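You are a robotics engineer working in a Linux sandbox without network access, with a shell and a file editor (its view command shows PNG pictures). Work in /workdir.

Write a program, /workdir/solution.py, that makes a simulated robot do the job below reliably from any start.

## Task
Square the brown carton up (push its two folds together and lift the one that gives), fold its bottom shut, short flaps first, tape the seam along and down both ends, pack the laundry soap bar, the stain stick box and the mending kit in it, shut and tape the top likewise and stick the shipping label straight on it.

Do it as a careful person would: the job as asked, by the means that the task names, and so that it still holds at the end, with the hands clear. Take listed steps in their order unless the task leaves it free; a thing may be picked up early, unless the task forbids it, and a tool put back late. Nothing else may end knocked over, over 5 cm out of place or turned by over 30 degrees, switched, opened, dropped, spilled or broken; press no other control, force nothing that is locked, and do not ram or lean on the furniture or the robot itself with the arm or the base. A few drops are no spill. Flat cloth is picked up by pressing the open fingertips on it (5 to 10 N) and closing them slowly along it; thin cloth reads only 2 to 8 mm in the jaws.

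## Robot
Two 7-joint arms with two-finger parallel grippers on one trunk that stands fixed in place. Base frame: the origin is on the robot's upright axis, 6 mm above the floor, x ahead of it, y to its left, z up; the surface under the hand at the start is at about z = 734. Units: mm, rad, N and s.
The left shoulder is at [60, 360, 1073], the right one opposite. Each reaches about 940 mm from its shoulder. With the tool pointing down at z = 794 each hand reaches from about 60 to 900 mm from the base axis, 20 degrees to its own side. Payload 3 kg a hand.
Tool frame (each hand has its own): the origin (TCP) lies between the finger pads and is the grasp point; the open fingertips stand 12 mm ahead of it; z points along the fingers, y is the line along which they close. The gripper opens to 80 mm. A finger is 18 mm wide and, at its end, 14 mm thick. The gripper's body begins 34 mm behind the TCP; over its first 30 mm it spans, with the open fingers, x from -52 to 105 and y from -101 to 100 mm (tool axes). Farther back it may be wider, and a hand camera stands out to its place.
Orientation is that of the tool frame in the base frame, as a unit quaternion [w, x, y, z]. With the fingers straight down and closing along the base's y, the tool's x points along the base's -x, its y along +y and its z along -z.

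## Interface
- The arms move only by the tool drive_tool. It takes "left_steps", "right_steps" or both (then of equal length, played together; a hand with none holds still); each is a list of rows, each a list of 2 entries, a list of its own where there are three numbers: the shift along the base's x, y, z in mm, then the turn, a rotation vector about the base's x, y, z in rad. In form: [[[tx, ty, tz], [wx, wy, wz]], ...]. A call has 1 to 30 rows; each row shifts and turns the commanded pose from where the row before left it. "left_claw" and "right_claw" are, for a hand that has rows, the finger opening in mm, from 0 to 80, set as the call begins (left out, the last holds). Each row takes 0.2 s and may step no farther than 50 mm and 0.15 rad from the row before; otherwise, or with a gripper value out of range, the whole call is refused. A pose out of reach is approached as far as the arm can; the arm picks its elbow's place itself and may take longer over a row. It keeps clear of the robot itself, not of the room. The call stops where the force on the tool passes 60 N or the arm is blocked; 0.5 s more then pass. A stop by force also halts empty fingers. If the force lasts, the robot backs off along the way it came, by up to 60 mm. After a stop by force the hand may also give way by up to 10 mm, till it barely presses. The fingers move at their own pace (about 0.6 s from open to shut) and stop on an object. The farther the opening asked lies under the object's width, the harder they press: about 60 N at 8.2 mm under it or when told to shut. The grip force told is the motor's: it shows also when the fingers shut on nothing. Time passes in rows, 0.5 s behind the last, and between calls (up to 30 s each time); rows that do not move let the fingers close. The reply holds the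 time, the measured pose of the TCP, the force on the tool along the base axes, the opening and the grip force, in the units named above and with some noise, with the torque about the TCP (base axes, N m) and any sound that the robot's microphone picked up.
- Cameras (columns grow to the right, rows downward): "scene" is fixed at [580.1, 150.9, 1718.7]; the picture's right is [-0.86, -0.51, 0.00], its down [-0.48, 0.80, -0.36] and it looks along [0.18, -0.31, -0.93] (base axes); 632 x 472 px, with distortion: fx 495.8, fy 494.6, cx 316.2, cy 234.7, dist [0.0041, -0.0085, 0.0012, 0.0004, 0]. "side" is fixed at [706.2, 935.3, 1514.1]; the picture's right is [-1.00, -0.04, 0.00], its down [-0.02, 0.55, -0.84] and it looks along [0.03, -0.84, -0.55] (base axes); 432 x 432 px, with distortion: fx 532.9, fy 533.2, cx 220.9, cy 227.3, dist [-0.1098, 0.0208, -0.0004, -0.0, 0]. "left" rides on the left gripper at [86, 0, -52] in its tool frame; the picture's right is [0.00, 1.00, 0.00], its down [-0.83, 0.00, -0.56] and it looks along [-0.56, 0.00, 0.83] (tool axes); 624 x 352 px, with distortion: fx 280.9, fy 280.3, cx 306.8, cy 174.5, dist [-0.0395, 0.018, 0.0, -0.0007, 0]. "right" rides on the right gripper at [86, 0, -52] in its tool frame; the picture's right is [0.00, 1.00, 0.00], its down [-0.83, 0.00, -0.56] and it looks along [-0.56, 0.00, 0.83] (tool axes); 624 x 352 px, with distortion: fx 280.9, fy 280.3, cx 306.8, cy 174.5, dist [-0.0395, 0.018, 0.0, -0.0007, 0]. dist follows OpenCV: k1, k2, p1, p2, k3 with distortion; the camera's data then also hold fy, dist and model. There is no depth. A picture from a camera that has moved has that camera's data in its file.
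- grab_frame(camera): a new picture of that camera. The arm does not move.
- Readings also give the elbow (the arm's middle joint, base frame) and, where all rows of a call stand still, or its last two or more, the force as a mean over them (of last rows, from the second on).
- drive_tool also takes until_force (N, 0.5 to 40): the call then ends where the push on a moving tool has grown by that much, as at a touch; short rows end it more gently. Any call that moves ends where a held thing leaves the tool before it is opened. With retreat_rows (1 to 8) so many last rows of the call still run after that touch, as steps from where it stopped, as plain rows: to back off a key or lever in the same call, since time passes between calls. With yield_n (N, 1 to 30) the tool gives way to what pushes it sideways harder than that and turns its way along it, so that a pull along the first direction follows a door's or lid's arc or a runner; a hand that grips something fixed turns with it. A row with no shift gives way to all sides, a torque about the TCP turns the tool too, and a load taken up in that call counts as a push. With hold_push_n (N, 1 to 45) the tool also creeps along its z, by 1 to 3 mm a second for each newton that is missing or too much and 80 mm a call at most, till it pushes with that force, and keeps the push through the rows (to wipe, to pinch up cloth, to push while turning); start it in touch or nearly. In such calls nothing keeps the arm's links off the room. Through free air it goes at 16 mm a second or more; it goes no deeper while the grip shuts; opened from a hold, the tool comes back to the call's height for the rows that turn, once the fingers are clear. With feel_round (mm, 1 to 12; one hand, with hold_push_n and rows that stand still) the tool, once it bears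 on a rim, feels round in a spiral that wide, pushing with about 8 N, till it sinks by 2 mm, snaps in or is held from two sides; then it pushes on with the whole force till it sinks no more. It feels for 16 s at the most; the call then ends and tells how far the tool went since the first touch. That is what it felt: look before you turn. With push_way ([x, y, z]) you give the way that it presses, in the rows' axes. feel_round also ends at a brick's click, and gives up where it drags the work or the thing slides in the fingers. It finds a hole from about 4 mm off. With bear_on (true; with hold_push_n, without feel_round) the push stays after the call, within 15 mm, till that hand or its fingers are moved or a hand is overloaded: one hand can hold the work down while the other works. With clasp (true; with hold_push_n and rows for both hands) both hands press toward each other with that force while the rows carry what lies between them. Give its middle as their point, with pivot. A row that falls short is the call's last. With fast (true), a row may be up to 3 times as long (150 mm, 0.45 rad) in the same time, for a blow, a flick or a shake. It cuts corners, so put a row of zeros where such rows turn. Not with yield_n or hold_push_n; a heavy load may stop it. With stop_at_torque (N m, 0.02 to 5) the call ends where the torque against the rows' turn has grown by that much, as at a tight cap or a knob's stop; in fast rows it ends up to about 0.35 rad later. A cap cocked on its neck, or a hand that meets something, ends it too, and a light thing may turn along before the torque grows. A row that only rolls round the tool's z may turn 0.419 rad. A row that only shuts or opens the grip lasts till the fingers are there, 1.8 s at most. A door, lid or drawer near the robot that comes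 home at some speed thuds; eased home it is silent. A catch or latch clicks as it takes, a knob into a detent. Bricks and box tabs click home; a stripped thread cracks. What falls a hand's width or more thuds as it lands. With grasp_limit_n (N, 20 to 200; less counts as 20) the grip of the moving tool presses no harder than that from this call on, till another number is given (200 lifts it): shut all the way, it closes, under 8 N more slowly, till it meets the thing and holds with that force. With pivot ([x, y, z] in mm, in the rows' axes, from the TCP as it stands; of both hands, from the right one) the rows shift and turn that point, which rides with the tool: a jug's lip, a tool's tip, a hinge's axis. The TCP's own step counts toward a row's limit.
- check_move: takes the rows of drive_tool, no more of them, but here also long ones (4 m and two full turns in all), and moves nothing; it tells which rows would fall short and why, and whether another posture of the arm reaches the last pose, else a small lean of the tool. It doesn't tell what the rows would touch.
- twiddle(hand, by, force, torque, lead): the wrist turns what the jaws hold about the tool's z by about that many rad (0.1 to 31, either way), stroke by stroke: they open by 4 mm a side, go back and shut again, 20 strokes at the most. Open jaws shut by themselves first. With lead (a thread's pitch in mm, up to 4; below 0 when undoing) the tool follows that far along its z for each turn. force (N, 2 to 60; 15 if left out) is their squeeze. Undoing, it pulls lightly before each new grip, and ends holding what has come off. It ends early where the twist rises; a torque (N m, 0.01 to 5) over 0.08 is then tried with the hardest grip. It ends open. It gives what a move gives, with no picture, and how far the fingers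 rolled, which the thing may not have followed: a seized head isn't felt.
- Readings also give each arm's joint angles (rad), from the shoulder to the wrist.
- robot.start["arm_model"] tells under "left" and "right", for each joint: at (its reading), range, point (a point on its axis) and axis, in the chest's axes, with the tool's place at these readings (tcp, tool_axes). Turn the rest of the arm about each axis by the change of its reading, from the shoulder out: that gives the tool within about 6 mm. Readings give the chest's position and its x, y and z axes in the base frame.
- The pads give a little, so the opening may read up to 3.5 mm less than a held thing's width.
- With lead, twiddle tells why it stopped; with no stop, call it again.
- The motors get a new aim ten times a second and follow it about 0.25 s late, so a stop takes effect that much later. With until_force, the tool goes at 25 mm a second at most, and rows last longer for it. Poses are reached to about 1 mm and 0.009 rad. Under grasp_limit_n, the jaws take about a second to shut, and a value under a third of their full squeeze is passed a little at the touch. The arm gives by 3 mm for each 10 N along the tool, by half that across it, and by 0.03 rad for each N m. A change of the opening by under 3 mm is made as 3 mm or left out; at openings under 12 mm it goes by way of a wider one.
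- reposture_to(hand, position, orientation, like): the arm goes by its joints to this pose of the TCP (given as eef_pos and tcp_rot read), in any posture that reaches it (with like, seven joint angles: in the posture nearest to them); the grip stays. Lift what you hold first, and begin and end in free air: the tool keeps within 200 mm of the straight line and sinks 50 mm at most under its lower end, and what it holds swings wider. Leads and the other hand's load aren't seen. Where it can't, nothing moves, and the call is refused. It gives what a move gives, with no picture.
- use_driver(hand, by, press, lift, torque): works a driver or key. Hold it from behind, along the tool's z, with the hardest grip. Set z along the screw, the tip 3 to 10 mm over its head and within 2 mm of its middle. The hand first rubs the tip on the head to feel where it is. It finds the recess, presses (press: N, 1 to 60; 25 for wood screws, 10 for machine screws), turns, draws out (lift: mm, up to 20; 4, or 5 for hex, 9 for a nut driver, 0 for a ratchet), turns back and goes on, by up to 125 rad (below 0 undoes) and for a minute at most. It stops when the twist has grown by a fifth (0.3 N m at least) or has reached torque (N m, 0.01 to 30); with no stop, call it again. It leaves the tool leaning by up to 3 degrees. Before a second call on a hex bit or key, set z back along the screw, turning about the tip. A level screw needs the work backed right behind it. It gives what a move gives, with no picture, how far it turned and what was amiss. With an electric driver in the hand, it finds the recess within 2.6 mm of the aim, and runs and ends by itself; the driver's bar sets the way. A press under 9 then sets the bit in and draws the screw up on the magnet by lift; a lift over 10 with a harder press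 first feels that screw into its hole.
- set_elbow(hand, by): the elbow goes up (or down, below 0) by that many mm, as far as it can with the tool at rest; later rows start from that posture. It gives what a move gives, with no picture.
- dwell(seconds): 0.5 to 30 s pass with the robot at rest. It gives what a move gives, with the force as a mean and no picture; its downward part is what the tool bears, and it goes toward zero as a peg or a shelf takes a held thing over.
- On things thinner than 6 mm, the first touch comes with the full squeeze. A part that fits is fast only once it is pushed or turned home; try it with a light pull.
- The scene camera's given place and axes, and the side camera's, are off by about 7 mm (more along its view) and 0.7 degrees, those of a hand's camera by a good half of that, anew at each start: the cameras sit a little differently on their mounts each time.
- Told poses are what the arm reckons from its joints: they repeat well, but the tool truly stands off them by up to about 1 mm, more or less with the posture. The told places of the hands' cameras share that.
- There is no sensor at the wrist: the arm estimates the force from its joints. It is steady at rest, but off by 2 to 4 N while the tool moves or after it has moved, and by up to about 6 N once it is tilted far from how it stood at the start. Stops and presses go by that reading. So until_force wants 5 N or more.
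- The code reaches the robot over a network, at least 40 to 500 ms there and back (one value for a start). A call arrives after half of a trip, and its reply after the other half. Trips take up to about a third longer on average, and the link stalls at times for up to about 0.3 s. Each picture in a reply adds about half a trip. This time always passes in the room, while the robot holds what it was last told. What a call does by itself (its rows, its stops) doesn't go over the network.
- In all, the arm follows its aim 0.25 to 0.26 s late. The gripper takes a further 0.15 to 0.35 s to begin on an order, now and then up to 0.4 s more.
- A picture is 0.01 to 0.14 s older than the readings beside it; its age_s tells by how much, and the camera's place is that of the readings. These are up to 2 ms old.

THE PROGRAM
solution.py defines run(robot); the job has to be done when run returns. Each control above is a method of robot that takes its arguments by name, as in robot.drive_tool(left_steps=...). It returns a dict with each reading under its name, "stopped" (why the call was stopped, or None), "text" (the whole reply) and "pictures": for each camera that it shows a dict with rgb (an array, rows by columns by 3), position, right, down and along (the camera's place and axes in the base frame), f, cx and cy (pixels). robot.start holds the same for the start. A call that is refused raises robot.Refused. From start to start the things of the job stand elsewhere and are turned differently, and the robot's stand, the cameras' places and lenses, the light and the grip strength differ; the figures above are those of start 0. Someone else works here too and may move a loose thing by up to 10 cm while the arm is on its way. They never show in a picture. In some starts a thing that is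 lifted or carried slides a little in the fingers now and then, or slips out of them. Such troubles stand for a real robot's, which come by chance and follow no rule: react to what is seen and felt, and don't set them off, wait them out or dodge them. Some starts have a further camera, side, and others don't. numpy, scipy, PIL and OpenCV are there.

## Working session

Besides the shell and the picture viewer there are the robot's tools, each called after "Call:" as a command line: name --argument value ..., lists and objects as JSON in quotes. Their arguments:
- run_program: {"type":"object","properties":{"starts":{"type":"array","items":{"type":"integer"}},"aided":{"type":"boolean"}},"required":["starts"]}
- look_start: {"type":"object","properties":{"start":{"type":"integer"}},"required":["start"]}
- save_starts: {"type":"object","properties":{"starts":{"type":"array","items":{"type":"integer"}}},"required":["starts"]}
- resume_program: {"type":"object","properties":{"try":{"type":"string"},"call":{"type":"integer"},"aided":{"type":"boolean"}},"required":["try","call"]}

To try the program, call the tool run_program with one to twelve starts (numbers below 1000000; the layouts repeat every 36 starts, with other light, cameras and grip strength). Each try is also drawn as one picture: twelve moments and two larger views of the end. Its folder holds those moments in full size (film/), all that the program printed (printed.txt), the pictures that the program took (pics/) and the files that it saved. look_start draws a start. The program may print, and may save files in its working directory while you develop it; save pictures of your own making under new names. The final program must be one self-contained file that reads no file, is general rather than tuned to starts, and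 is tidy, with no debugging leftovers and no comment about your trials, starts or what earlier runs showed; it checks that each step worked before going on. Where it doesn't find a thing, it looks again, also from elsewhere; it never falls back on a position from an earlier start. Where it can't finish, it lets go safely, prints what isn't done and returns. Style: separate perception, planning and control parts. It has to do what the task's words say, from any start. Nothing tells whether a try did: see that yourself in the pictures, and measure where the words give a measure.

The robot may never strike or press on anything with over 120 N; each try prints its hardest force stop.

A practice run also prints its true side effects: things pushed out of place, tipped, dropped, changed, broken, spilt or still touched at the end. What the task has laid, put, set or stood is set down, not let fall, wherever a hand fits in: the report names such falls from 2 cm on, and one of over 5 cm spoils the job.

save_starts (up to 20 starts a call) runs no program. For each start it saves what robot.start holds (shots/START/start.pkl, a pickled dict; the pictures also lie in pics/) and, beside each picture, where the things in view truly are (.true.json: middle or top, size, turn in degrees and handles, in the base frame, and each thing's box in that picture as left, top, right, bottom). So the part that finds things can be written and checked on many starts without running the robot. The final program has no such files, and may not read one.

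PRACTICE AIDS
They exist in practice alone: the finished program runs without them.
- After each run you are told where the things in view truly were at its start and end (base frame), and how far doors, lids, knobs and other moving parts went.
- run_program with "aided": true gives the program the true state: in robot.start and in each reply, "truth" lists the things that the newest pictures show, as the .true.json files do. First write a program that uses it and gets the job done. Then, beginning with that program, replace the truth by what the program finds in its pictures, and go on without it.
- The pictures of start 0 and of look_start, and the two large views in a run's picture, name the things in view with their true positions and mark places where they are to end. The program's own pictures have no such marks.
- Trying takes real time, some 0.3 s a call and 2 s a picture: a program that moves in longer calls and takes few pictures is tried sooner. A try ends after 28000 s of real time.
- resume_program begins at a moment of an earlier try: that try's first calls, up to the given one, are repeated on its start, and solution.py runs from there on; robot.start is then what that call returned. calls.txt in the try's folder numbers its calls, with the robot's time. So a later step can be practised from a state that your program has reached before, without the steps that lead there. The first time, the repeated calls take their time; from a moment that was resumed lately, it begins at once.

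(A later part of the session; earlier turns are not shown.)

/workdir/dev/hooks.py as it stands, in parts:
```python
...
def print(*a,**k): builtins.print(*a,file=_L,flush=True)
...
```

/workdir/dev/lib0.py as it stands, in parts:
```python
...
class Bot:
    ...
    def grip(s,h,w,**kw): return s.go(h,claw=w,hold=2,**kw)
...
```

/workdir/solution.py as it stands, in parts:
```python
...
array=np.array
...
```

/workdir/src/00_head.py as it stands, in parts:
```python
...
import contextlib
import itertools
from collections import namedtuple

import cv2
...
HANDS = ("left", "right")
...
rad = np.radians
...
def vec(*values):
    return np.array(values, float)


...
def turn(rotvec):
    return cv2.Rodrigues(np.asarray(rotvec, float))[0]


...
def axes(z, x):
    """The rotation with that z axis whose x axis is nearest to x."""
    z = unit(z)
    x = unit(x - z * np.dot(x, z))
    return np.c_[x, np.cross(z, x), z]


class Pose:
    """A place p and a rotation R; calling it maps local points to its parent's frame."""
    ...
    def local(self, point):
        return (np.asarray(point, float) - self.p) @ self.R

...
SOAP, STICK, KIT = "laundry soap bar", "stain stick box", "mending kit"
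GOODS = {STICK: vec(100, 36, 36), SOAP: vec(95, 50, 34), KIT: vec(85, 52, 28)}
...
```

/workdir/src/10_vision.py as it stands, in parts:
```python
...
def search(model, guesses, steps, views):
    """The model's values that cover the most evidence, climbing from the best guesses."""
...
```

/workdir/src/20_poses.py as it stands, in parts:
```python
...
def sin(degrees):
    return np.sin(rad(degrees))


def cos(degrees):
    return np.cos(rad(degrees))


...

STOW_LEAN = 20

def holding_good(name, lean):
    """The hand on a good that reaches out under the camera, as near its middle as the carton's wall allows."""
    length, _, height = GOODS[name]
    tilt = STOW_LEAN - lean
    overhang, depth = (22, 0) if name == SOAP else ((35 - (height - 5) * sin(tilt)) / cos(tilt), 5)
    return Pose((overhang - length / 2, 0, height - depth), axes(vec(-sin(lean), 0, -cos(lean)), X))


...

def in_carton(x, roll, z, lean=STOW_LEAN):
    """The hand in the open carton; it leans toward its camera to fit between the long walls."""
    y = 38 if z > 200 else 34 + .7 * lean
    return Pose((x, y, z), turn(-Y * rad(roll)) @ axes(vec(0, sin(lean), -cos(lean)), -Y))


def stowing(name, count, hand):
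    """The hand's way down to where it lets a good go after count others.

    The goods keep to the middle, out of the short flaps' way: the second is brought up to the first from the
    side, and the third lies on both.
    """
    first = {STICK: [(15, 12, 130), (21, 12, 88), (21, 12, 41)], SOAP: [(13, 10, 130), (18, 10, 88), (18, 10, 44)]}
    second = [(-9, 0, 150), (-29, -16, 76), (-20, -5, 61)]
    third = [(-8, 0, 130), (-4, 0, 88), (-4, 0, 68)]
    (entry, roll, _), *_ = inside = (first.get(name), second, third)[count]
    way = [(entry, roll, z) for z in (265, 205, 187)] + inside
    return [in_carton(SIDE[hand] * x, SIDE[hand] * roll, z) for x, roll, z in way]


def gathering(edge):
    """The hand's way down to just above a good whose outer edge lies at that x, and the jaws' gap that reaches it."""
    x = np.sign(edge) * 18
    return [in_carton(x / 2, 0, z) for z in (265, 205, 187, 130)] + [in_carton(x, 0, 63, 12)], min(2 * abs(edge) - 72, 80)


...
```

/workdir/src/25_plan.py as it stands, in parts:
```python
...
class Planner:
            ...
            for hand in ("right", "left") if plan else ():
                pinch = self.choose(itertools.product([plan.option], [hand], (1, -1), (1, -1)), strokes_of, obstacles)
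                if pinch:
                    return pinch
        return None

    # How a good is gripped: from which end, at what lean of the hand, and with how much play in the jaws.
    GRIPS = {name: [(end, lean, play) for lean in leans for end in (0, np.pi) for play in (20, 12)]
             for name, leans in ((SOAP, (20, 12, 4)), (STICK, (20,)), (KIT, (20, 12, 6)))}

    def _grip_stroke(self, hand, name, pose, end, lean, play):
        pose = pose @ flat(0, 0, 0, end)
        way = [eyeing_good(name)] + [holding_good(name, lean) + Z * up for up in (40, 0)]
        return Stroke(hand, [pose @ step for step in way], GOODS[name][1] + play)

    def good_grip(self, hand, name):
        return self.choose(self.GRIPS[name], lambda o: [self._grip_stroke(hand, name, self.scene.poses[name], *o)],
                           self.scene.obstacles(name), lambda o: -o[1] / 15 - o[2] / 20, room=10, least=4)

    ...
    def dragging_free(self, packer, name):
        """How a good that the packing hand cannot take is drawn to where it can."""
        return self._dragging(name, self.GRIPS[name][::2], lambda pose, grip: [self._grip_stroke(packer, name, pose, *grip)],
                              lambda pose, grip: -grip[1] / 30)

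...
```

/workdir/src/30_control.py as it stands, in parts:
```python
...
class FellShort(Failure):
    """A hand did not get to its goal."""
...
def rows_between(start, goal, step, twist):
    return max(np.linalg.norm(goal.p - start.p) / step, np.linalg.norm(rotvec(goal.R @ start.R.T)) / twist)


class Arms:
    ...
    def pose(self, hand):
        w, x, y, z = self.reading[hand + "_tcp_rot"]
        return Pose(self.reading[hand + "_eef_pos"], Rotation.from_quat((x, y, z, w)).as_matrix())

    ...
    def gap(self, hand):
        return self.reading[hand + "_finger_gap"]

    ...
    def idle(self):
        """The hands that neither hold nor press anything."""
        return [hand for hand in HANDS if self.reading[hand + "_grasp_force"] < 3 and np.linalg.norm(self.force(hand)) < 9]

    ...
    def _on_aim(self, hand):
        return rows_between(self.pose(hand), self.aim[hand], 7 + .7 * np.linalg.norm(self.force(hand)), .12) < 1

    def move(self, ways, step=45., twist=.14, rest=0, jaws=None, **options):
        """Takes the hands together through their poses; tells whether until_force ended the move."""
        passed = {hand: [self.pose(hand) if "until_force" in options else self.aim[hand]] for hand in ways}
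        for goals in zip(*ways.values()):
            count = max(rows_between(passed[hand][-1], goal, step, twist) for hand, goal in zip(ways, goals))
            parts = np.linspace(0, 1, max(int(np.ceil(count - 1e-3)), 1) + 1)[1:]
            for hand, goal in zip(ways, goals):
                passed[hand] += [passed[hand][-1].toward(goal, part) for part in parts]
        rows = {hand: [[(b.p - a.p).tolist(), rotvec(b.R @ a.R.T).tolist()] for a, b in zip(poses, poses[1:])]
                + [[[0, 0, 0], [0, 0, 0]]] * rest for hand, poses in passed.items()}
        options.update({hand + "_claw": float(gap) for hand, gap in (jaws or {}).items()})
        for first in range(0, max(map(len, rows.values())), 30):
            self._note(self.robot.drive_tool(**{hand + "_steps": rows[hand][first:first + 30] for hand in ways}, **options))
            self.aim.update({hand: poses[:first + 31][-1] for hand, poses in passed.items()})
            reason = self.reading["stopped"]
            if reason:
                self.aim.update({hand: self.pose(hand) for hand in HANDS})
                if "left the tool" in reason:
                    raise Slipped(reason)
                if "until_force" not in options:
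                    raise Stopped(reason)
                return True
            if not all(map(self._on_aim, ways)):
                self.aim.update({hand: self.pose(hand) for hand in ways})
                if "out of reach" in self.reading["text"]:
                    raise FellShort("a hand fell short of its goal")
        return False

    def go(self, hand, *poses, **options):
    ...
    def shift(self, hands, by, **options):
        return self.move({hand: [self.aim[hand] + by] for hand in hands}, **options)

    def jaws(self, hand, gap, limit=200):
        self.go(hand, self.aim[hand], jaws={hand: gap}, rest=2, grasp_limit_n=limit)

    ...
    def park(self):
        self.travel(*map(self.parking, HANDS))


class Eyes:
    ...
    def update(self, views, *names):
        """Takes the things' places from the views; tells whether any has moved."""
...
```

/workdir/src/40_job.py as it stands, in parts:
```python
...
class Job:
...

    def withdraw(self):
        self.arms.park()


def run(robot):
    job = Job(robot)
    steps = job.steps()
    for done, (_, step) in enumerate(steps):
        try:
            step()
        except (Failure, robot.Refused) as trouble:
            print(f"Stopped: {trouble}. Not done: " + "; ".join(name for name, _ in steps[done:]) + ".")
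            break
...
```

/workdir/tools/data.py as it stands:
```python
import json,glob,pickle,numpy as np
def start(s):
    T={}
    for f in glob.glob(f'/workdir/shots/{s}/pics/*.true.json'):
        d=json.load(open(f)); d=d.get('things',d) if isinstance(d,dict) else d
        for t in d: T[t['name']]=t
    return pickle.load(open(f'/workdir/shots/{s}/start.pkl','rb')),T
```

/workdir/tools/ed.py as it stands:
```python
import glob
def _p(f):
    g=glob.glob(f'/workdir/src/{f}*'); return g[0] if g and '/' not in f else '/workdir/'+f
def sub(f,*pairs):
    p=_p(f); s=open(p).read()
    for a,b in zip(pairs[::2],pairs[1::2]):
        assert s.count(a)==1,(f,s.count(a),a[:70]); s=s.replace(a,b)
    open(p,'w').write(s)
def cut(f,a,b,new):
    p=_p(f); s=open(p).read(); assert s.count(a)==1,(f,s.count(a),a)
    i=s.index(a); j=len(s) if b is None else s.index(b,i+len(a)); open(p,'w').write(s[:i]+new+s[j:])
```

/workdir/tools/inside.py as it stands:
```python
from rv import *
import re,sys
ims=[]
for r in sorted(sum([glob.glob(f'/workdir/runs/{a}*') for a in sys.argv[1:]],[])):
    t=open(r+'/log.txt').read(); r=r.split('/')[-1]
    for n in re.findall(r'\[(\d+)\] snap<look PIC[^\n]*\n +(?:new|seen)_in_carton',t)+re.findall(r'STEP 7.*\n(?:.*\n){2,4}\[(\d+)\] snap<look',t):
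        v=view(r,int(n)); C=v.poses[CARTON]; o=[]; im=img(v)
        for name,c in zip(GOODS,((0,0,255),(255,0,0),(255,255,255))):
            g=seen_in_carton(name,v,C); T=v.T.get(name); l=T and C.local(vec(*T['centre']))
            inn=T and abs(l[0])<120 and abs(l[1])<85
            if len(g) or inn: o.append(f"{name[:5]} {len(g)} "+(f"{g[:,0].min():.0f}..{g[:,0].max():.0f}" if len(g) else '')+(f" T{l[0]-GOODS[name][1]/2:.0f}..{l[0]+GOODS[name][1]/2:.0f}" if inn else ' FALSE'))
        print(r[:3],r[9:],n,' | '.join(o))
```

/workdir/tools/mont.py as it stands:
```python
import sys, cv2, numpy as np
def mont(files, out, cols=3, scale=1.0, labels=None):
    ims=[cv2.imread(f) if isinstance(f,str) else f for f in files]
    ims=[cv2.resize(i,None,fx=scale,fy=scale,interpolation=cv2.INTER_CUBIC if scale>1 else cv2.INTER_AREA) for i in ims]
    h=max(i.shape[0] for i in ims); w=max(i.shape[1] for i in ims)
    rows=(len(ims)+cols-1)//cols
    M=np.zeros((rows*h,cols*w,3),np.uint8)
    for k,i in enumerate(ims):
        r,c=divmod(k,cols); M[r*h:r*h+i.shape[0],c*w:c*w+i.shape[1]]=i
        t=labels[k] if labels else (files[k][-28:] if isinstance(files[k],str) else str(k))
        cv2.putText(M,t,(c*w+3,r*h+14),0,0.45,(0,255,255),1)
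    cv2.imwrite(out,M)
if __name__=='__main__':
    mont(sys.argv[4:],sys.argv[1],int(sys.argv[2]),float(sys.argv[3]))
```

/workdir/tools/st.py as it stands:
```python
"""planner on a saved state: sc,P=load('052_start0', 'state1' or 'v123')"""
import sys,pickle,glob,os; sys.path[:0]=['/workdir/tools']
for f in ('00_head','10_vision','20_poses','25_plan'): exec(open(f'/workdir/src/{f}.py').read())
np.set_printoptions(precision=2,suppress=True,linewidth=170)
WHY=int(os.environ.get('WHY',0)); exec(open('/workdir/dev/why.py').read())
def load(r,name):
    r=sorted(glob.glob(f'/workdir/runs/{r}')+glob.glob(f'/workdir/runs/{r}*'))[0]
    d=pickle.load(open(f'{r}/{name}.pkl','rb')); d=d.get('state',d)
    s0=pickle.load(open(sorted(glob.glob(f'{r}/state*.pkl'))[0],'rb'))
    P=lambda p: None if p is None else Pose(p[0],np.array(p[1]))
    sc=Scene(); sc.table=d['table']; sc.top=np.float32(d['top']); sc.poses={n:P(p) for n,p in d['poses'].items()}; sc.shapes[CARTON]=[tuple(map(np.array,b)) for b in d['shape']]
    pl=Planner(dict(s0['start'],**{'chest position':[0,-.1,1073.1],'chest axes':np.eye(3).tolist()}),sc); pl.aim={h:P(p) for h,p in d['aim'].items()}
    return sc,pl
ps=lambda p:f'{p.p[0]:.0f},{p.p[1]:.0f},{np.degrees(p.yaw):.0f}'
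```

```bash
cd /workdir && cat tools/rv.py; cat > tools/slips.py <<'E'
from st import *
import re,glob,sys,pickle
for d in sorted(sum([glob.glob(f'/workdir/runs/{a}*') for a in sys.argv[1:]],[])):
    try: L=open(d+'/log.txt').read().split('\n')
    except: continue
    strength=max([float(x) for l in L for x in re.findall(r'g22\.\d/([\d.]+)',l)] or [0])
    o=[]
    for i,l in enumerate(L):
        if 'hangs_well PIC' in l and 'laund' not in L[i+1]:
            n=int(l[1:l.index(']')]); p=pickle.load(open(f'{d}/v{n:03d}.pkl','rb')); h=p['hand']; name=STICK if 'stain' in L[i+1] else KIT
            t=[t for t in p['truth'] if t['name']==name]
            j=max(k for k in range(i) if re.search(r' jaws<',L[k])); sq=[float(x) for m in L[j:i] for x in re.findall(r'\|'+h[0]+r' \S+ \S+ g[\d.]+/([\d.]+)',m)]
            tool=Pose(p['state']['aim'][h][0],np.array(p['state']['aim'][h][1]))
            o.append(f"{name[:4]} F{np.mean(sq):.1f} "+(f"c{tool.local(t[0]['centre'])[[0,2]].round().astype(int)} t{t[0].get('tilt',0):.0f}" if t else '?'))
    if o: print(d.split('/')[-1],f'{strength:.0f}N',' | '.join(o))
E
./py tools/slips.py 06; ./py -c "
from st import *
for n,l in ((STICK,20),(KIT,20),(KIT,12)): print(holding_good(n,l).local(GOODS[n]*Z/2))"
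```

```text
"""load views of a run"""
import sys,pickle,glob; sys.path[:0]=['/workdir/tools']
from mont import mont
for f in ('00_head','10_vision','20_poses'): exec(open(f'/workdir/src/{f}.py').read())
np.set_printoptions(precision=1,suppress=True,linewidth=170)
def rd(r): return sorted(glob.glob(f'/workdir/runs/{r}')+glob.glob(f'/workdir/runs/{r}*'))[0]
def view(r,n):
    d=pickle.load(open(f'{rd(r)}/v{n:03d}.pkl','rb')); d['rgb']=cv2.imread(f'{rd(r)}/v{n:03d}.png')[:,:,::-1]
    st=d['state']; h=d['hand']
    v=View(d,np.array(st['mounts'].get(h,np.zeros(6))),d['gap'],np.array(st['chroma'][h]) if h in st['chroma'] else table_chroma(d['rgb']))
    v.st=st; v.T={t['name']:t for t in d['truth']}; v.poses={n:Pose(p[0],np.array(p[1])) for n,p in st['poses'].items()}; v.hand=h; v.where=d['where']; return v
def img(v): return np.uint8(np.clip(v.raw*255,0,255))[:,:,::-1].copy()
def draw(v,models,im=None):
    if im is None: im=img(v)
    for parts in models:
        w,s,n,st=silhouette(parts,v)
        for p in s: cv2.circle(im,tuple(np.int32(p*8)),6,(0,0,255),-1,cv2.LINE_AA,3)
    return im
def at(parts,P): return [Part(p.stuff,P(p.corners)) for p in parts]
063_start11 64N stai F4.4 c[17  8] t12 | mend F4.1 c[9 7] t0
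063_start4 54N stai F2.8 c[19  9] t12 | mend F2.9 c[10  7] t0
063_start8 64N stai F2.6 c[18  8] t12 | mend F2.3 c[9 7] t0
063_start9 48N stai F3.3 c[15  9] t12 | mend F3.7 c[9 6] t0
069_start0 61N stai F4.6 c[20  8] t0 | mend F4.5 c[11  6] t0
069_start10 48N stai F2.5 c[19  8] t12 | mend F2.5 c[10  7] t0
069_start12 56N stai F3.9 c[19  7] t12 | mend F4.1 c[12  8] t14
069_start13 37N stai F2.7 c[18  8] t12 | mend F2.2 c[11  7] t0
069_start7 24N stai F1.6 c[ 22 210] t180 | stai F1.3 c[-52 282] t90 | stai F1.6 c[ 77 227] t180 | mend F0.9 c[10  8] t2
[18.54  0.    7.09]
[10.13  0.    5.89]
[12.03  0.    6.64]
```

```bash
cd /workdir && for r in runs/069_start{0,7,10,12,13} runs/060_start6; do grep -A1 "close_up laund  " $r/log.txt | grep -o "g[0-9.]*/[0-9.]*" | head -1; done; ls dev
```

```text
g49.9/19.4
g49.8/19.1
g49.9/20.2
g49.6/23.2
g49.8/19.3
g49.9/18.1
bkin.py
e1.py
e10.py
e11.py
e12.py
e13.py
e14.py
e2.py
e3.py
e4.py
e5.py
e6.py
e7.py
e8.py
e9.py
g1.py
g2.py
g3.py
hooks.py
kin.py
layouts.pkl
lib0.py
sq.py
trace.txt
why.py
x1.py
x2.py
x3.py
x4.py
x5.py
```

```bash
cd /workdir && grep -c '!!' runs/069_start{0,10,12,13}/log.txt; grep -h '!!' runs/069_start{0,10,12,13}/log.txt; cat > /tmp/e.py <<'E'
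from ed import *
sub('20_poses','STOW_LEAN = 20','STOW_LEAN = 12','((35 - (height - 5) * sin(tilt)) / cos(tilt), 5)','((41 - (height - 7) * sin(tilt)) / cos(tilt), 7)',
'def in_carton(x, roll, z, lean=STOW_LEAN):','def in_carton(x, roll, z):',
'''    y = 38 if z > 200 else 34 + .7 * lean
    return Pose((x, y, z), turn(-Y * rad(roll)) @ axes(vec(0, sin(lean), -cos(lean)), -Y))''',
'''    return Pose((x, 32 if z > 200 else 42, z), turn(-Y * rad(roll)) @ axes(vec(0, sin(STOW_LEAN), -cos(STOW_LEAN)), -Y))''',
'in_carton(x, 0, 63, 12)','in_carton(x, 0, 63)','(21, 12, 41)','(21, 12, 40)')
sub('25_plan','((SOAP, (20, 12, 4)), (STICK, (20,)), (KIT, (20, 12, 6)))','((SOAP, (12, 20, 4)), (STICK, (12,)), (KIT, (12, 20, 4)))','lambda o: -o[1] / 15 - o[2] / 20','lambda o: abs(o[1] - STOW_LEAN) / 15 - o[2] / 20','lambda pose, grip: -grip[1] / 30','lambda pose, grip: abs(grip[1] - STOW_LEAN) / 30')
E
./py /tmp/e.py; ./build from=069_start7:7 last=8 watch='stow'
```

```text
runs/069_start0/log.txt:1
runs/069_start10/log.txt:0
runs/069_start12/log.txt:1
runs/069_start13/log.txt:0
  !! Slipped stopped in row 23 (right hand): the held thing left the tool; the commanded pose is now th
  !! FellShort a hand fell short of its goal
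resume 069_start7 call 198
```

```bash
cd /workdir && sed -i 's/((SOAP, (12, 20, 4)), (STICK, (12,)), (KIT, (12, 20, 4)))/((SOAP, (12, 4, -4)), (STICK, (12,)), (KIT, (12, 4)))/; s/lambda o: abs(o\[1\] - STOW_LEAN) \/ 15/lambda o: -o[1] \/ 15/; s/abs(grip\[1\] - STOW_LEAN) \/ 30/-grip[1] \/ 30/' src/25_plan.py; ./build from=069_start7:7 last=8 watch='^stow'
```

```text
resume 069_start7 call 198
```

Call:
resume_program --try "069_start7" --call 198 --aided true

```text
start 7: the program ran to its end; ended at 964 s after 271 calls; force stops 0; side effects: none; picture: runs/071_start7/film.png
truly, at the start (base frame, mm): brown carton middle [540.0, -236.0, 735.0], turned -87.0 degrees; laundry soap bar middle [470.0, -1.0, 751.0], turned 158.0 degrees; brown carton inside top [495.0, -238.0, 822.0], turned -87.0 degrees; stain stick box middle [527.0, 77.0, 752.0], turned 177.0 degrees; mending kit middle [616.0, -24.0, 748.0], turned -24.0 degrees; shipping label middle [791.0, -1.0, 809.0], turned -83.0 degrees; brown carton left bottom flap middle [448.0, -205.0, 742.0], turned to 0.0 degrees (shut 90.0, open 0.0); brown carton front bottom flap middle [446.0, -240.0, 735.0], turned to 0.0 degrees (shut 90.0, open 0.0); brown carton left wall middle [538.0, -200.0, 742.0], turned to 2.0 degrees (shut 90.0, open 0.0); brown carton back bottom flap middle [454.0, -410.0, 745.0], turned to 0.0 degrees (shut 90.0, open 0.0); brown carton back wall middle [548.0, -405.0, 745.0], turned to 178.0 degrees (shut 90.0, open 0.0); brown carton left top flap middle [628.0, -196.0, 742.0], turned to 0.0 degrees (shut 90.0, open 0.0); brown carton front top flap middle [634.0, -231.0, 735.0], turned to 0.0 degrees (shut 90.0, open 0.0); brown carton back top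 flap middle [642.0, -401.0, 745.0], turned to 0.0 degrees (shut 90.0, open 0.0); label feeder middle [817.0, 2.0, 771.0], turned -83.0 degrees
truly, at the end (base frame, mm): brown carton middle [559.0, -308.0, 786.0], turned 90.0 degrees; laundry soap bar middle [628.0, -284.0, 757.0], turned 1.0 degrees; brown carton inside top [646.0, -308.0, 741.0], turned 90.0 degrees; stain stick box middle [615.0, -331.0, 757.0], turned 1.0 degrees; mending kit middle [606.0, -302.0, 789.0], turned -180.0 degrees; shipping label middle [791.0, -1.0, 809.0], turned -83.0 degrees; brown carton front top flap middle [559.0, -308.0, 880.0], turned to -0.2 degrees (shut 90.0, open 0.0); brown carton left top flap middle [646.0, -386.0, 833.0], turned to 89.6 degrees (shut 90.0, open 0.0); brown carton right top flap middle [646.0, -228.0, 831.0], turned to 92.3 degrees (shut 90.0, open 0.0); brown carton left wall middle [646.0, -429.0, 786.0], turned to 89.5 degrees (shut 90.0, open 0.0); brown carton right wall middle [646.0, -185.0, 786.0], turned to 89.5 degrees (shut 90.0, open 0.0); brown carton back top flap middle [732.0, -306.0, 880.0], turned to 1.2 degrees (shut 90.0, open 0.0); blue tape gun middle [611.0, -597.0, 763.0], turned 7.0 degrees; brown carton left bottom flap middle [646.0, -386.0, 739.0], turned to 89.9 degrees (shut 90.0, open 0.0); brown carton right bottom flap middle [646.0, -228.0, 739.0], turned to 89.9 degrees (shut 90.0, open 0.0); brown carton front bottom flap middle [602.0, -308.0, 735.0], turned to 90.2 degrees (shut 90.0, open 0.0)
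truly, parts that move: brown carton left bottom flap turns from 90 (shut) to 0 (open) degrees: 0 at the start, 0 to 150.9 on the way, 89.9 at the end; brown carton front bottom flap turns from 90 (shut) to 0 (open) degrees: 0 at the start, 0 to 90.4 on the way, 90.2 at the end; brown carton left wall turns from 90 (shut) to 0 (open) degrees: 2 at the start, 2 to 135 on the way, 89.5 at the end; brown carton back bottom flap turns from 90 (shut) to 0 (open) degrees: 0 at the start, -0.3 to 90.3 on the way, 90.1 at the end; brown carton back wall turns from 90 (shut) to 0 (open) degrees: 178 at the start, 45 to 178 on the way, 90.5 at the end; brown carton left top flap turns from 90 (shut) to 0 (open) degrees: 0 at the start, 0 to 149.5 on the way, 89.6 at the end; brown carton front top flap turns from 90 (shut) to 0 (open) degrees: 0 at the start, -0.4 to 3.1 on the way, -0.2 at the end; brown carton back top flap turns from 90 (shut) to 0 (open) degrees: 0 at the start, -0.5 to 3 on the way, 1.2 at the end
ALL DONE sim 963s real 386s
```

```bash
cd /workdir && ./py tools/slips.py 071; grep -A1 "s stow<" $(./last)/log.txt | sed -E 's/ q[-0-9.,]+//g; s/ (label|feede|tape):[^ ]*//g; s/ .[bw]=[0-9]+//g' | grep -v '^--' | cut -c1-150;  ./py -c "
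from st import *
for n,l in ((STICK,12),(KIT,12),(KIT,4)): print(holding_good(n,l).local(GOODS[n]*Z/2))"; ./py tools/inside.py 071 2>&1 | tail -5
```

```text
071_start7 0N stai F1.5 c[13 12] t12 | mend F1.1 c[3 7] t0
[330] 731s stow<pack_good  |r 605,-328,821 F-0,-3,-0 g36.1/1.4
      T carto:559,-309,786/90/t90 soap:470,-1,751/158 stick:615,-332,808/0/t12 kit:616,-24,748/-24
[332] 735s stow<pack_good  |r 606,-327,775 F1,-2,1 g36.1/1.3
      T carto:559,-309,786/90/t90 soap:470,-1,751/158 stick:616,-330,762/1/t12 kit:616,-24,748/-24
[341] 748s stow<pack_good  |r 605,-321,982 F-2,-2,1 g43.1
      T carto:559,-309,786/90/t90 soap:470,-1,751/158 stick:615,-331,758/1/t7 kit:616,-24,748/-24
[367] 795s stow<pack_good  |r 604,-278,810 F-0,-2,-1 g49.8/19.5
      T carto:559,-309,786/90/t90 soap:630,-272,793/1/t16 stick:615,-331,758/1/t7 kit:616,-24,748/-24
[369] 797s stow<pack_good  |r 604,-286,795 F-0,-1,1 g49.8/19.6
      T carto:559,-309,786/90/t90 soap:629,-284,777/1/t6 stick:615,-331,758/1/t7 kit:616,-24,748/-24
[372] 803s stow<pack_good  |r 604,-297,981 F0,-1,1 g56.8
      T carto:559,-309,786/90/t90 soap:629,-284,757/1/t6 stick:615,-332,758/1/t7 kit:616,-24,748/-24
[435] 902s stow<pack_good  |r 603,-303,822 F-0,-1,0 g51.5/1.0
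      T carto:559,-309,786/90/t90 soap:629,-284,757/1/t6 stick:615,-332,758/1/t7 kit:605,-303,814/-180
[437] 904s stow<pack_good  |r 604,-302,802 F-1,-2,2 g51.5/0.7
      T carto:559,-309,786/90/t90 soap:629,-284,757/1/t6 stick:615,-332,758/1/t7 kit:607,-303,795/-180
[446] 916s stow<pack_good  |r 604,-298,982 F1,-2,2 g58.5
      T carto:559,-309,786/90/t90 soap:629,-284,757/1/t6 stick:615,-332,758/1/t7 kit:607,-302,789/-180
[11.09  0.    8.89]
[2.92 0.   6.54]
[4.53 0.   6.7 ]
071 7 351 stain 785 -40..-6 T-43..-7
071 7 382 stain 726 -40..-6 T-44..-8 | laund 1140 -2..46 T-3..47
071 7 456 stain 0  T-44..-8 | laund 0  T-3..47 | mendi 291 -22..30 T-22..30
```

```bash
cd /workdir && sed -i 's/(-20, -5, 61)/(-20, -5, 56)/' src/20_poses.py; grep -B3 -A4 '!!' runs/069_start12/log.txt | cut -c1-250; grep -h "out of reach" runs/069_start3/log.txt | tail -1 | cut -c150-; grep -h "hand out of reach" -r runs/069_start3/*.txt | head -3 | cut -c1-100; ls runs/069_start3 | grep -v "^v" | tr '\n' ' '
```

```text
[494] 1231s jaws<take_label  |l 782,96,834 F-4,-2,0 g0.4/54.9 q-0.2,1.3,0.5,1.3,-1.6,-0.4,-0.7
[495] 1236s take_label<stick_label  |l 766,107,921 F-1,-2,-0 g0.4/55.1 q-0.3,1.0,0.5,1.5,-1.7,-0.4,-0.6
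[496] 1239s _cross<travel  |l 611,-198,971 F-3,-1,-2 g0.4/55.4 q1.4,1.2,-1.2,0.9,-2.3,-0.6,2.1 left hand out of reach, approached as far as the arm can: row 12 (row 12: joint 6, 7 at its end (1 is at the shoulder); short by 26.0 mm and 0.07 rad)
  !! FellShort a hand fell short of its goal
[497] 1246s _cross<travel  |l 388,438,1069 F-1,-1,-2 g0.4/54.9 q1.1,-1.4,-0.9,2.6,-1.0,1.7,0.7
[498] 1247s _cross<travel  |l 380,459,1072 F-2,-1,-0 g0.4/55.0 q1.0,-1.4,-1.0,2.6,-1.0,1.7,0.6
[499] 1250s _reposture<_cross repost |l 380,460,1072 F-3,0,-1 g0.4/55.3 q-0.1,-0.7,-0.2,2.7,-0.1,1.1,-0.2
[500] 1256s _cross<travel  |l 599,-221,948 F-2,-2,-2 g0.4/54.5 q0.3,0.8,0.7,1.6,-1.9,0.7,0.5
.4 left hand out of reach, approached as far as the arm can: row 19 (row 19: the arm is stretched; short by 7.0 mm and 0.0 rad)
[42] 96s open_out<square_up  |l 685,-157,746 F1,3,-2 g36.1 q0.6,1.5,0.2,0.5,-0.1,1.1,-1.0 |r 659,-48
calls.txt film film.png log.txt pics printed.txt solution.py state0.pkl state1.pkl 
```

```bash
cd /workdir && cat > /tmp/e.py <<'E'
from ed import *
sub('30_control','''            if not all(map(self._on_aim, ways)):
                self.aim.update({hand: self.pose(hand) for hand in ways})
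                if "out of reach" in self.reading["text"]:
                    raise FellShort("a hand fell short of its goal")
        return False
''','''            short = dict(re.findall(r"(left|right) hand out of reach.*?row (\\d+)", self.reading["text"]))
            if short:
                row = first + min(map(int, short.values()))
                goals = {hand: poses[:row + 1][-1] for hand, poses in passed.items()}
                self.aim.update(goals, **{hand: self.pose(hand) for hand in short})
                if any(rows_between(self.aim[hand], goal, 20, .15) > 1 for hand, goal in goals.items()):
                    raise FellShort("a hand fell short of its goal")
                left = {hand: poses[row + 1:] for hand, poses in passed.items()}
                return all(left.values()) and self.move(left, step, twist, rest, **options)
            self.aim.update({hand: self.pose(hand) for hand in ways if not self._on_aim(hand)})
        return False
''')
sub('00_head','import itertools\n','import itertools\nimport re\n')
E
./py /tmp/e.py; grep -n "^def \|^class " src/10_vision.py; sed -n '/^def fit_standing/,/^def short_flap/p' src/10_vision.py
```

```text
26:def table_chroma(rgb):
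34:class View:
114:def sample(image, pixels):
120:def coverage(parts, views):
137:def search(model, guesses, steps, views):
156:def silhouette(parts, view):
184:def find_edges(view, spots, normals, stuffs, reach):
202:def fit(model, values, spreads, views, reaches=(9, 5, 3)):
225:def placed(parts, values, table):
230:def good_parts(name):
235:def flat_carton_parts():
244:def tube_parts(angle):
252:def standing_parts(height, skew, long_flaps=(), short_flaps=()):
271:def lying(down, parts):
286:def locate(parts, guesses, views, table, step=8., least=.45):
301:def guesses_at(points, anchor, yaws):
306:def find_flat_carton(views, table):
320:def sightings(views, colour, z, possible):
325:def find(name, views, table, possible):
334:def find_fallen(name, views, table, possible):
354:def ground_map(views, colour, points):
360:def ground_grid(table):
364:def find_table_top(views, table):
373:def find_board(views, table):
395:def in_sight(name, pose, views):
400:def track(name, pose, views):
406:def filled(parts, views):
411:def close_up(name, pose, view, lifted):
424:def held_label(root, views):
434:def laid_label(views, carton):
440:def calibrate(views, mounts, carton, table, height_doubt):
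453:def fit_tube(views, pose):
468:def fit_standing(views, pose, height, long_flaps, short_flaps):
482:def short_flap_angle(views, pose, height, side):
495:def tape_cover(views, carton, height):
511:def morph(image, operation, width):
515:def patches(mask, grid):
521:def seen_in_carton(name, view, carton):
def fit_standing(views, pose, height, long_flaps, short_flaps):
    """The standing carton's pose, how far it is out of square and its long flaps' angles; or None."""
    def model(values):
        return placed(standing_parts(height, values[3], values[4:6], values[6:]), values, pose.p[2])

    flaps = rad([*long_flaps, *short_flaps])
    guess = np.r_[pose.p[:2], wrap(pose.yaw - rad(50), np.pi) + rad(50), 0, flaps]
    rough = search(model, [guess], np.r_[10, 10, .06, 0, .15 * (flaps > 0)], views)
    found = fit(model, rough, np.r_[15, 15, .1, .05, np.full(len(flaps), .1)], views)
    if found.support < .5:
        return None
    return Standing(flat(*found.values[:2], pose.p[2], found.values[2]), np.degrees(found.values[3]), np.degrees(found.values[4:6]))


def short_flap_angle(views, pose, height, side):
```

```bash
cd /workdir && cat > /tmp/e.py <<'E'
from ed import *
sub('40_job','''    def withdraw(self):
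        self.arms.park()
''','''    def withdraw(self):
        """Lowers and lets go whatever is still held, and takes the hands clear."""
        arms = self.arms
        busy = [hand for hand in HANDS if hand not in arms.idle()]
        with contextlib.suppress(Failure, arms.robot.Refused):
            if busy:
                arms.shift(busy, -400 * Z, step=5, until_force=8)
                for hand in busy:
                    arms.jaws(hand, min(arms.gap(hand) + 30, 80))
        with contextlib.suppress(Failure, arms.robot.Refused):
            arms.park()
''')
E
./py /tmp/e.py; ./py tools/pp.py 2>&1 | cut -c1-200 | grep "\[\.[01]\|NONE\|!!\| -\?[0-3]\]"; ./build
```

```text
 3 sq [-60. -10.] (-12, 130) dr up T [.18 17] 696,-121,-10 t g [.19 38] 32 f P R t s l mDRAG T [.19 116] t L 0 s r 18s
 9 sq [-120.   20.] (-12, 100) LAUN [.23 14] dr up T 668,-190,-5 t g 0 f P R t sDRAG[.87 1] l mDRAG T t L 15 s r 32s
16 sq [-80.   0.] (-12, 100) [.15 9] dr up T 705,-160,-15 t g 0 f P R t l sDRAG mDRAG T t L 0 s r 19s
30 sq [-40. -10.] (0, 100) dr up T 700,-146,-15 t g 0 f P R t s[.16 75] lDRAG[.23 3] mDRAG T t L 0 s r 26s
```

Call:
run_program --starts '[3,14,15,1,25,16,17,18,19,20,21,23]' --aided true

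```text
start 3: the program ran to its end; ended at 618 s after 229 calls; force stops 0; side effects: none; picture: runs/072_start3/film.png
truly, at the start (base frame, mm): brown carton middle [733.0, -156.0, 733.0], turned -93.0 degrees; laundry soap bar middle [771.0, 35.0, 748.0], turned -1.0 degrees; brown carton inside top [688.0, -153.0, 820.0], turned -93.0 degrees; stain stick box middle [643.0, 35.0, 749.0], turned 3.0 degrees; mending kit middle [716.0, 131.0, 745.0], turned -55.0 degrees; shipping label middle [920.0, 140.0, 806.0], turned -70.0 degrees; brown carton back bottom flap middle [630.0, -320.0, 743.0], turned to 0.0 degrees (shut 90.0, open 0.0); brown carton right bottom flap middle [632.0, -356.0, 736.0], turned to -0.0 degrees (shut 90.0, open 0.0); brown carton front bottom flap middle [639.0, -151.0, 733.0], turned to 0.0 degrees (shut 90.0, open 0.0); brown carton left bottom flap middle [645.0, -116.0, 740.0], turned to 0.0 degrees (shut 90.0, open 0.0); brown carton back wall middle [724.0, -325.0, 743.0], turned to 178.0 degrees (shut 90.0, open 0.0); brown carton right wall middle [722.0, -361.0, 736.0], turned to 2.0 degrees (shut 90.0, open 0.0); brown carton left wall middle [735.0, -121.0, 740.0], turned to 2.0 degrees (shut 90.0, open 0.0); label feeder middle [945.0, 149.0, 769.0], turned -70.0 degrees
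truly, at the end (base frame, mm): brown carton middle [680.0, -192.0, 868.0], turned -10.0 degrees; laundry soap bar middle [801.0, 35.0, 748.0], turned 0.0 degrees; brown carton inside top [695.0, -107.0, 912.0], turned -10.0 degrees; stain stick box middle [640.0, 47.0, 749.0], turned 1.0 degrees; mending kit middle [716.0, 131.0, 745.0], turned -55.0 degrees; shipping label middle [920.0, 140.0, 806.0], turned -70.0 degrees; blue tape gun middle [749.0, -279.0, 818.0], turned 157.0 degrees; brown carton front bottom flap middle [686.0, -158.0, 944.0], turned to 53.4 degrees (shut 90.0, open 0.0); brown carton right bottom flap middle [776.0, -119.0, 913.0], turned to 91.5 degrees (shut 90.0, open 0.0); brown carton right wall middle [818.0, -128.0, 868.0], turned to 87.7 degrees (shut 90.0, open 0.0); brown carton front top flap middle [680.0, -191.0, 774.0], turned to 1.5 degrees (shut 90.0, open 0.0); brown carton right top flap middle [818.0, -128.0, 778.0], turned to -0.0 degrees (shut 90.0, open 0.0); brown carton back bottom flap middle [710.0, -56.0, 944.0], turned to 53.4 degrees (shut 90.0, open 0.0); brown carton left bottom flap middle [620.0, -95.0, 914.0], turned to 90.2 degrees (shut 90.0, open 0.0); brown carton back wall middle [716.0, -22.0, 868.0], turned to 92.3 degrees (shut 90.0, open 0.0); brown carton left wall middle [578.0, -86.0, 868.0], turned to 87.7 degrees (shut 90.0, open 0.0)
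truly, parts that move: brown carton back bottom flap turns from 90 (shut) to 0 (open) degrees: 0 at the start, -0.4 to 90.3 on the way, 53.4 at the end; brown carton right bottom flap turns from 90 (shut) to 0 (open) degrees: -0 at the start, -0 to 152.1 on the way, 91.5 at the end; brown carton front bottom flap turns from 90 (shut) to 0 (open) degrees: 0 at the start, 0 to 90.3 on the way, 53.4 at the end; brown carton left bottom flap turns from 90 (shut) to 0 (open) degrees: 0 at the start, 0 to 150.1 on the way, 90.2 at the end; brown carton back wall turns from 90 (shut) to 0 (open) degrees: 178 at the start, 45 to 178 on the way, 92.3 at the end; brown carton right wall turns from 90 (shut) to 0 (open) degrees: 2 at the start, 2 to 135 on the way, 87.7 at the end; brown carton left wall turns from 90 (shut) to 0 (open) degrees: 2 at the start, 2 to 135 on the way, 87.7 at the end; brown carton right top flap turns from 90 (shut) to 0 (open) degrees: -0 at the start, -0 to -0 on the way, -0 at the end
FAILED step 5 call 229: Failure the tape gun was not found sim 617s real 617s

start 14: the program ran to its end; ended at 1829 s after 780 calls; force stops 0; side effects: none; picture: runs/072_start14/film.png
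truly, at the start (base frame, mm): brown carton middle [743.0, -250.0, 744.0], turned -90.0 degrees; laundry soap bar middle [557.0, -25.0, 759.0], turned -143.0 degrees; brown carton inside top [698.0, -251.0, 831.0], turned -90.0 degrees; stain stick box middle [537.0, 91.0, 760.0], turned 8.0 degrees; mending kit middle [669.0, 89.0, 756.0], turned -93.0 degrees; shipping label middle [778.0, -14.0, 817.0], turned -79.0 degrees; brown carton back bottom flap middle [650.0, -421.0, 754.0], turned to 0.0 degrees (shut 90.0, open 0.0); brown carton front bottom flap middle [649.0, -251.0, 744.0], turned to 0.0 degrees (shut 90.0, open 0.0); brown carton left bottom flap middle [653.0, -216.0, 751.0], turned to 0.0 degrees (shut 90.0, open 0.0); brown carton right bottom flap middle [654.0, -456.0, 747.0], turned to -0.0 degrees (shut 90.0, open 0.0); brown carton back wall middle [744.0, -420.0, 754.0], turned to 178.0 degrees (shut 90.0, open 0.0); brown carton left wall middle [743.0, -215.0, 751.0], turned to 2.0 degrees (shut 90.0, open 0.0); brown carton right wall middle [744.0, -456.0, 747.0], turned to 2.0 degrees (shut 90.0, open 0.0); label feeder middle [804.0, -9.0, 780.0], turned -79.0 degrees; brown carton back top flap middle [838.0, -419.0, 754.0], turned to 0.0 degrees (shut 90.0, open 0.0); brown carton front top flap middle [837.0, -250.0, 744.0], turned to 0.0 degrees (shut 90.0, open 0.0)
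truly, at the end (base frame, mm): brown carton middle [718.0, -101.0, 795.0], turned -14.0 degrees; laundry soap bar middle [670.0, -197.0, 765.0], turned -104.0 degrees; brown carton inside top [697.0, -186.0, 750.0], turned -14.0 degrees; stain stick box middle [717.0, -226.0, 766.0], turned 77.0 degrees; mending kit middle [681.0, -225.0, 797.0], turned 77.0 degrees; shipping label middle [693.0, -142.0, 847.0], turned -100.0 degrees
truly, parts that move: brown carton back bottom flap turns from 90 (shut) to 0 (open) degrees: 0 at the start, -0.1 to 90.4 on the way, 90 at the end; brown carton front bottom flap turns from 90 (shut) to 0 (open) degrees: 0 at the start, -0.2 to 90.4 on the way, 90 at the end; brown carton left bottom flap turns from 90 (shut) to 0 (open) degrees: 0 at the start, 0 to 152.4 on the way, 89.7 at the end; brown carton right bottom flap turns from 90 (shut) to 0 (open) degrees: -0 at the start, -0 to 152.2 on the way, 89.7 at the end; brown carton back wall turns from 90 (shut) to 0 (open) degrees: 178 at the start, 45 to 178 on the way, 91.1 at the end; brown carton left wall turns from 90 (shut) to 0 (open) degrees: 2 at the start, 2 to 135 on the way, 88.9 at the end; brown carton right wall turns from 90 (shut) to 0 (open) degrees: 2 at the start, 2 to 135 on the way, 88.9 at the end; brown carton back top flap turns from 90 (shut) to 0 (open) degrees: 0 at the start, -0.4 to 90.4 on the way, 90.3 at the end
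ALL DONE sim 1829s real 1702s

start 15: the program ran to its end; ended at 801 s after 315 calls; force stops 0; side effects: none; picture: runs/072_start15/film.png
truly, at the start (base frame, mm): brown carton middle [635.0, -206.0, 744.0], turned -88.0 degrees; laundry soap bar middle [648.0, -24.0, 759.0], turned -178.0 degrees; brown carton inside top [590.0, -208.0, 831.0], turned -88.0 degrees; stain stick box middle [609.0, 71.0, 760.0], turned -8.0 degrees; mending kit middle [758.0, 3.0, 756.0], turned -88.0 degrees; shipping label middle [888.0, 22.0, 818.0], turned -99.0 degrees; brown carton back bottom flap middle [547.0, -380.0, 754.0], turned to 0.0 degrees (shut 90.0, open 0.0); brown carton front bottom flap middle [541.0, -210.0, 744.0], turned to 0.0 degrees (shut 90.0, open 0.0); brown carton left bottom flap middle [544.0, -175.0, 751.0], turned to 0.0 degrees (shut 90.0, open 0.0); brown carton back wall middle [641.0, -376.0, 754.0], turned to 178.0 degrees (shut 90.0, open 0.0); brown carton left wall middle [634.0, -171.0, 751.0], turned to 2.0 degrees (shut 90.0, open 0.0); brown carton back top flap middle [735.0, -373.0, 754.0], turned to 0.0 degrees (shut 90.0, open 0.0); brown carton left top flap middle [723.0, -168.0, 751.0], turned to 0.0 degrees (shut 90.0, open 0.0); brown carton front top flap middle [729.0, -203.0, 744.0], turned to 0.0 degrees (shut 90.0, open 0.0)
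truly, at the end (base frame, mm): brown carton middle [728.0, -254.0, 879.0], turned 6.0 degrees; laundry soap bar middle [648.0, -24.0, 759.0], turned -178.0 degrees; brown carton inside top [720.0, -167.0, 923.0], turned 6.0 degrees; stain stick box middle [609.0, 71.0, 760.0], turned -8.0 degrees; mending kit middle [758.0, 3.0, 756.0], turned -88.0 degrees; shipping label middle [888.0, 22.0, 818.0], turned -99.0 degrees; brown carton right bottom flap middle [801.0, -158.0, 925.0], turned to 91.0 degrees (shut 90.0, open 0.0); brown carton back bottom flap middle [722.0, -123.0, 929.0], turned to 90.2 degrees (shut 90.0, open 0.0); brown carton right wall middle [844.0, -155.0, 879.0], turned to 87.8 degrees (shut 90.0, open 0.0); brown carton front bottom flap middle [724.0, -211.0, 929.0], turned to 90.1 degrees (shut 90.0, open 0.0); brown carton back wall middle [718.0, -80.0, 879.0], turned to 92.2 degrees (shut 90.0, open 0.0); brown carton left bottom flap middle [645.0, -176.0, 926.0], turned to 90.0 degrees (shut 90.0, open 0.0); brown carton right top flap middle [844.0, -155.0, 789.0], turned to 0.0 degrees (shut 90.0, open 0.0); brown carton left wall middle [602.0, -179.0, 879.0], turned to 87.8 degrees (shut 90.0, open 0.0); brown carton back top flap middle [718.0, -79.0, 785.0], turned to -1.2 degrees (shut 90.0, open 0.0); brown carton front top flap middle [728.0, -254.0, 785.0], turned to 0.3 degrees (shut 90.0, open 0.0)
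truly, parts that move: brown carton back bottom flap turns from 90 (shut) to 0 (open) degrees: 0 at the start, -0.6 to 90.3 on the way, 90.2 at the end; brown carton front bottom flap turns from 90 (shut) to 0 (open) degrees: 0 at the start, -0.8 to 90.3 on the way, 90.1 at the end; brown carton left bottom flap turns from 90 (shut) to 0 (open) degrees: 0 at the start, 0 to 146.6 on the way, 90 at the end; brown carton back wall turns from 90 (shut) to 0 (open) degrees: 178 at the start, 45 to 178 on the way, 92.2 at the end; brown carton left wall turns from 90 (shut) to 0 (open) degrees: 2 at the start, 2 to 135 on the way, 87.8 at the end; brown carton back top flap turns from 90 (shut) to 0 (open) degrees: 0 at the start, -1.9 to 0.3 on the way, -1.2 at the end; brown carton left top flap turns from 90 (shut) to 0 (open) degrees: 0 at the start, 0 to 0 on the way, 0 at the end; brown carton front top flap turns from 90 (shut) to 0 (open) degrees: 0 at the start, -0.2 to 0.9 on the way, 0.3 at the end
FAILED step 5 call 315: Failure the tape does not cover the seam and both ends sim 801s real 985s

start 1: the program ran to its end; ended at 830 s after 376 calls; force stops 0; side effects: none; picture: runs/072_start1/film.png
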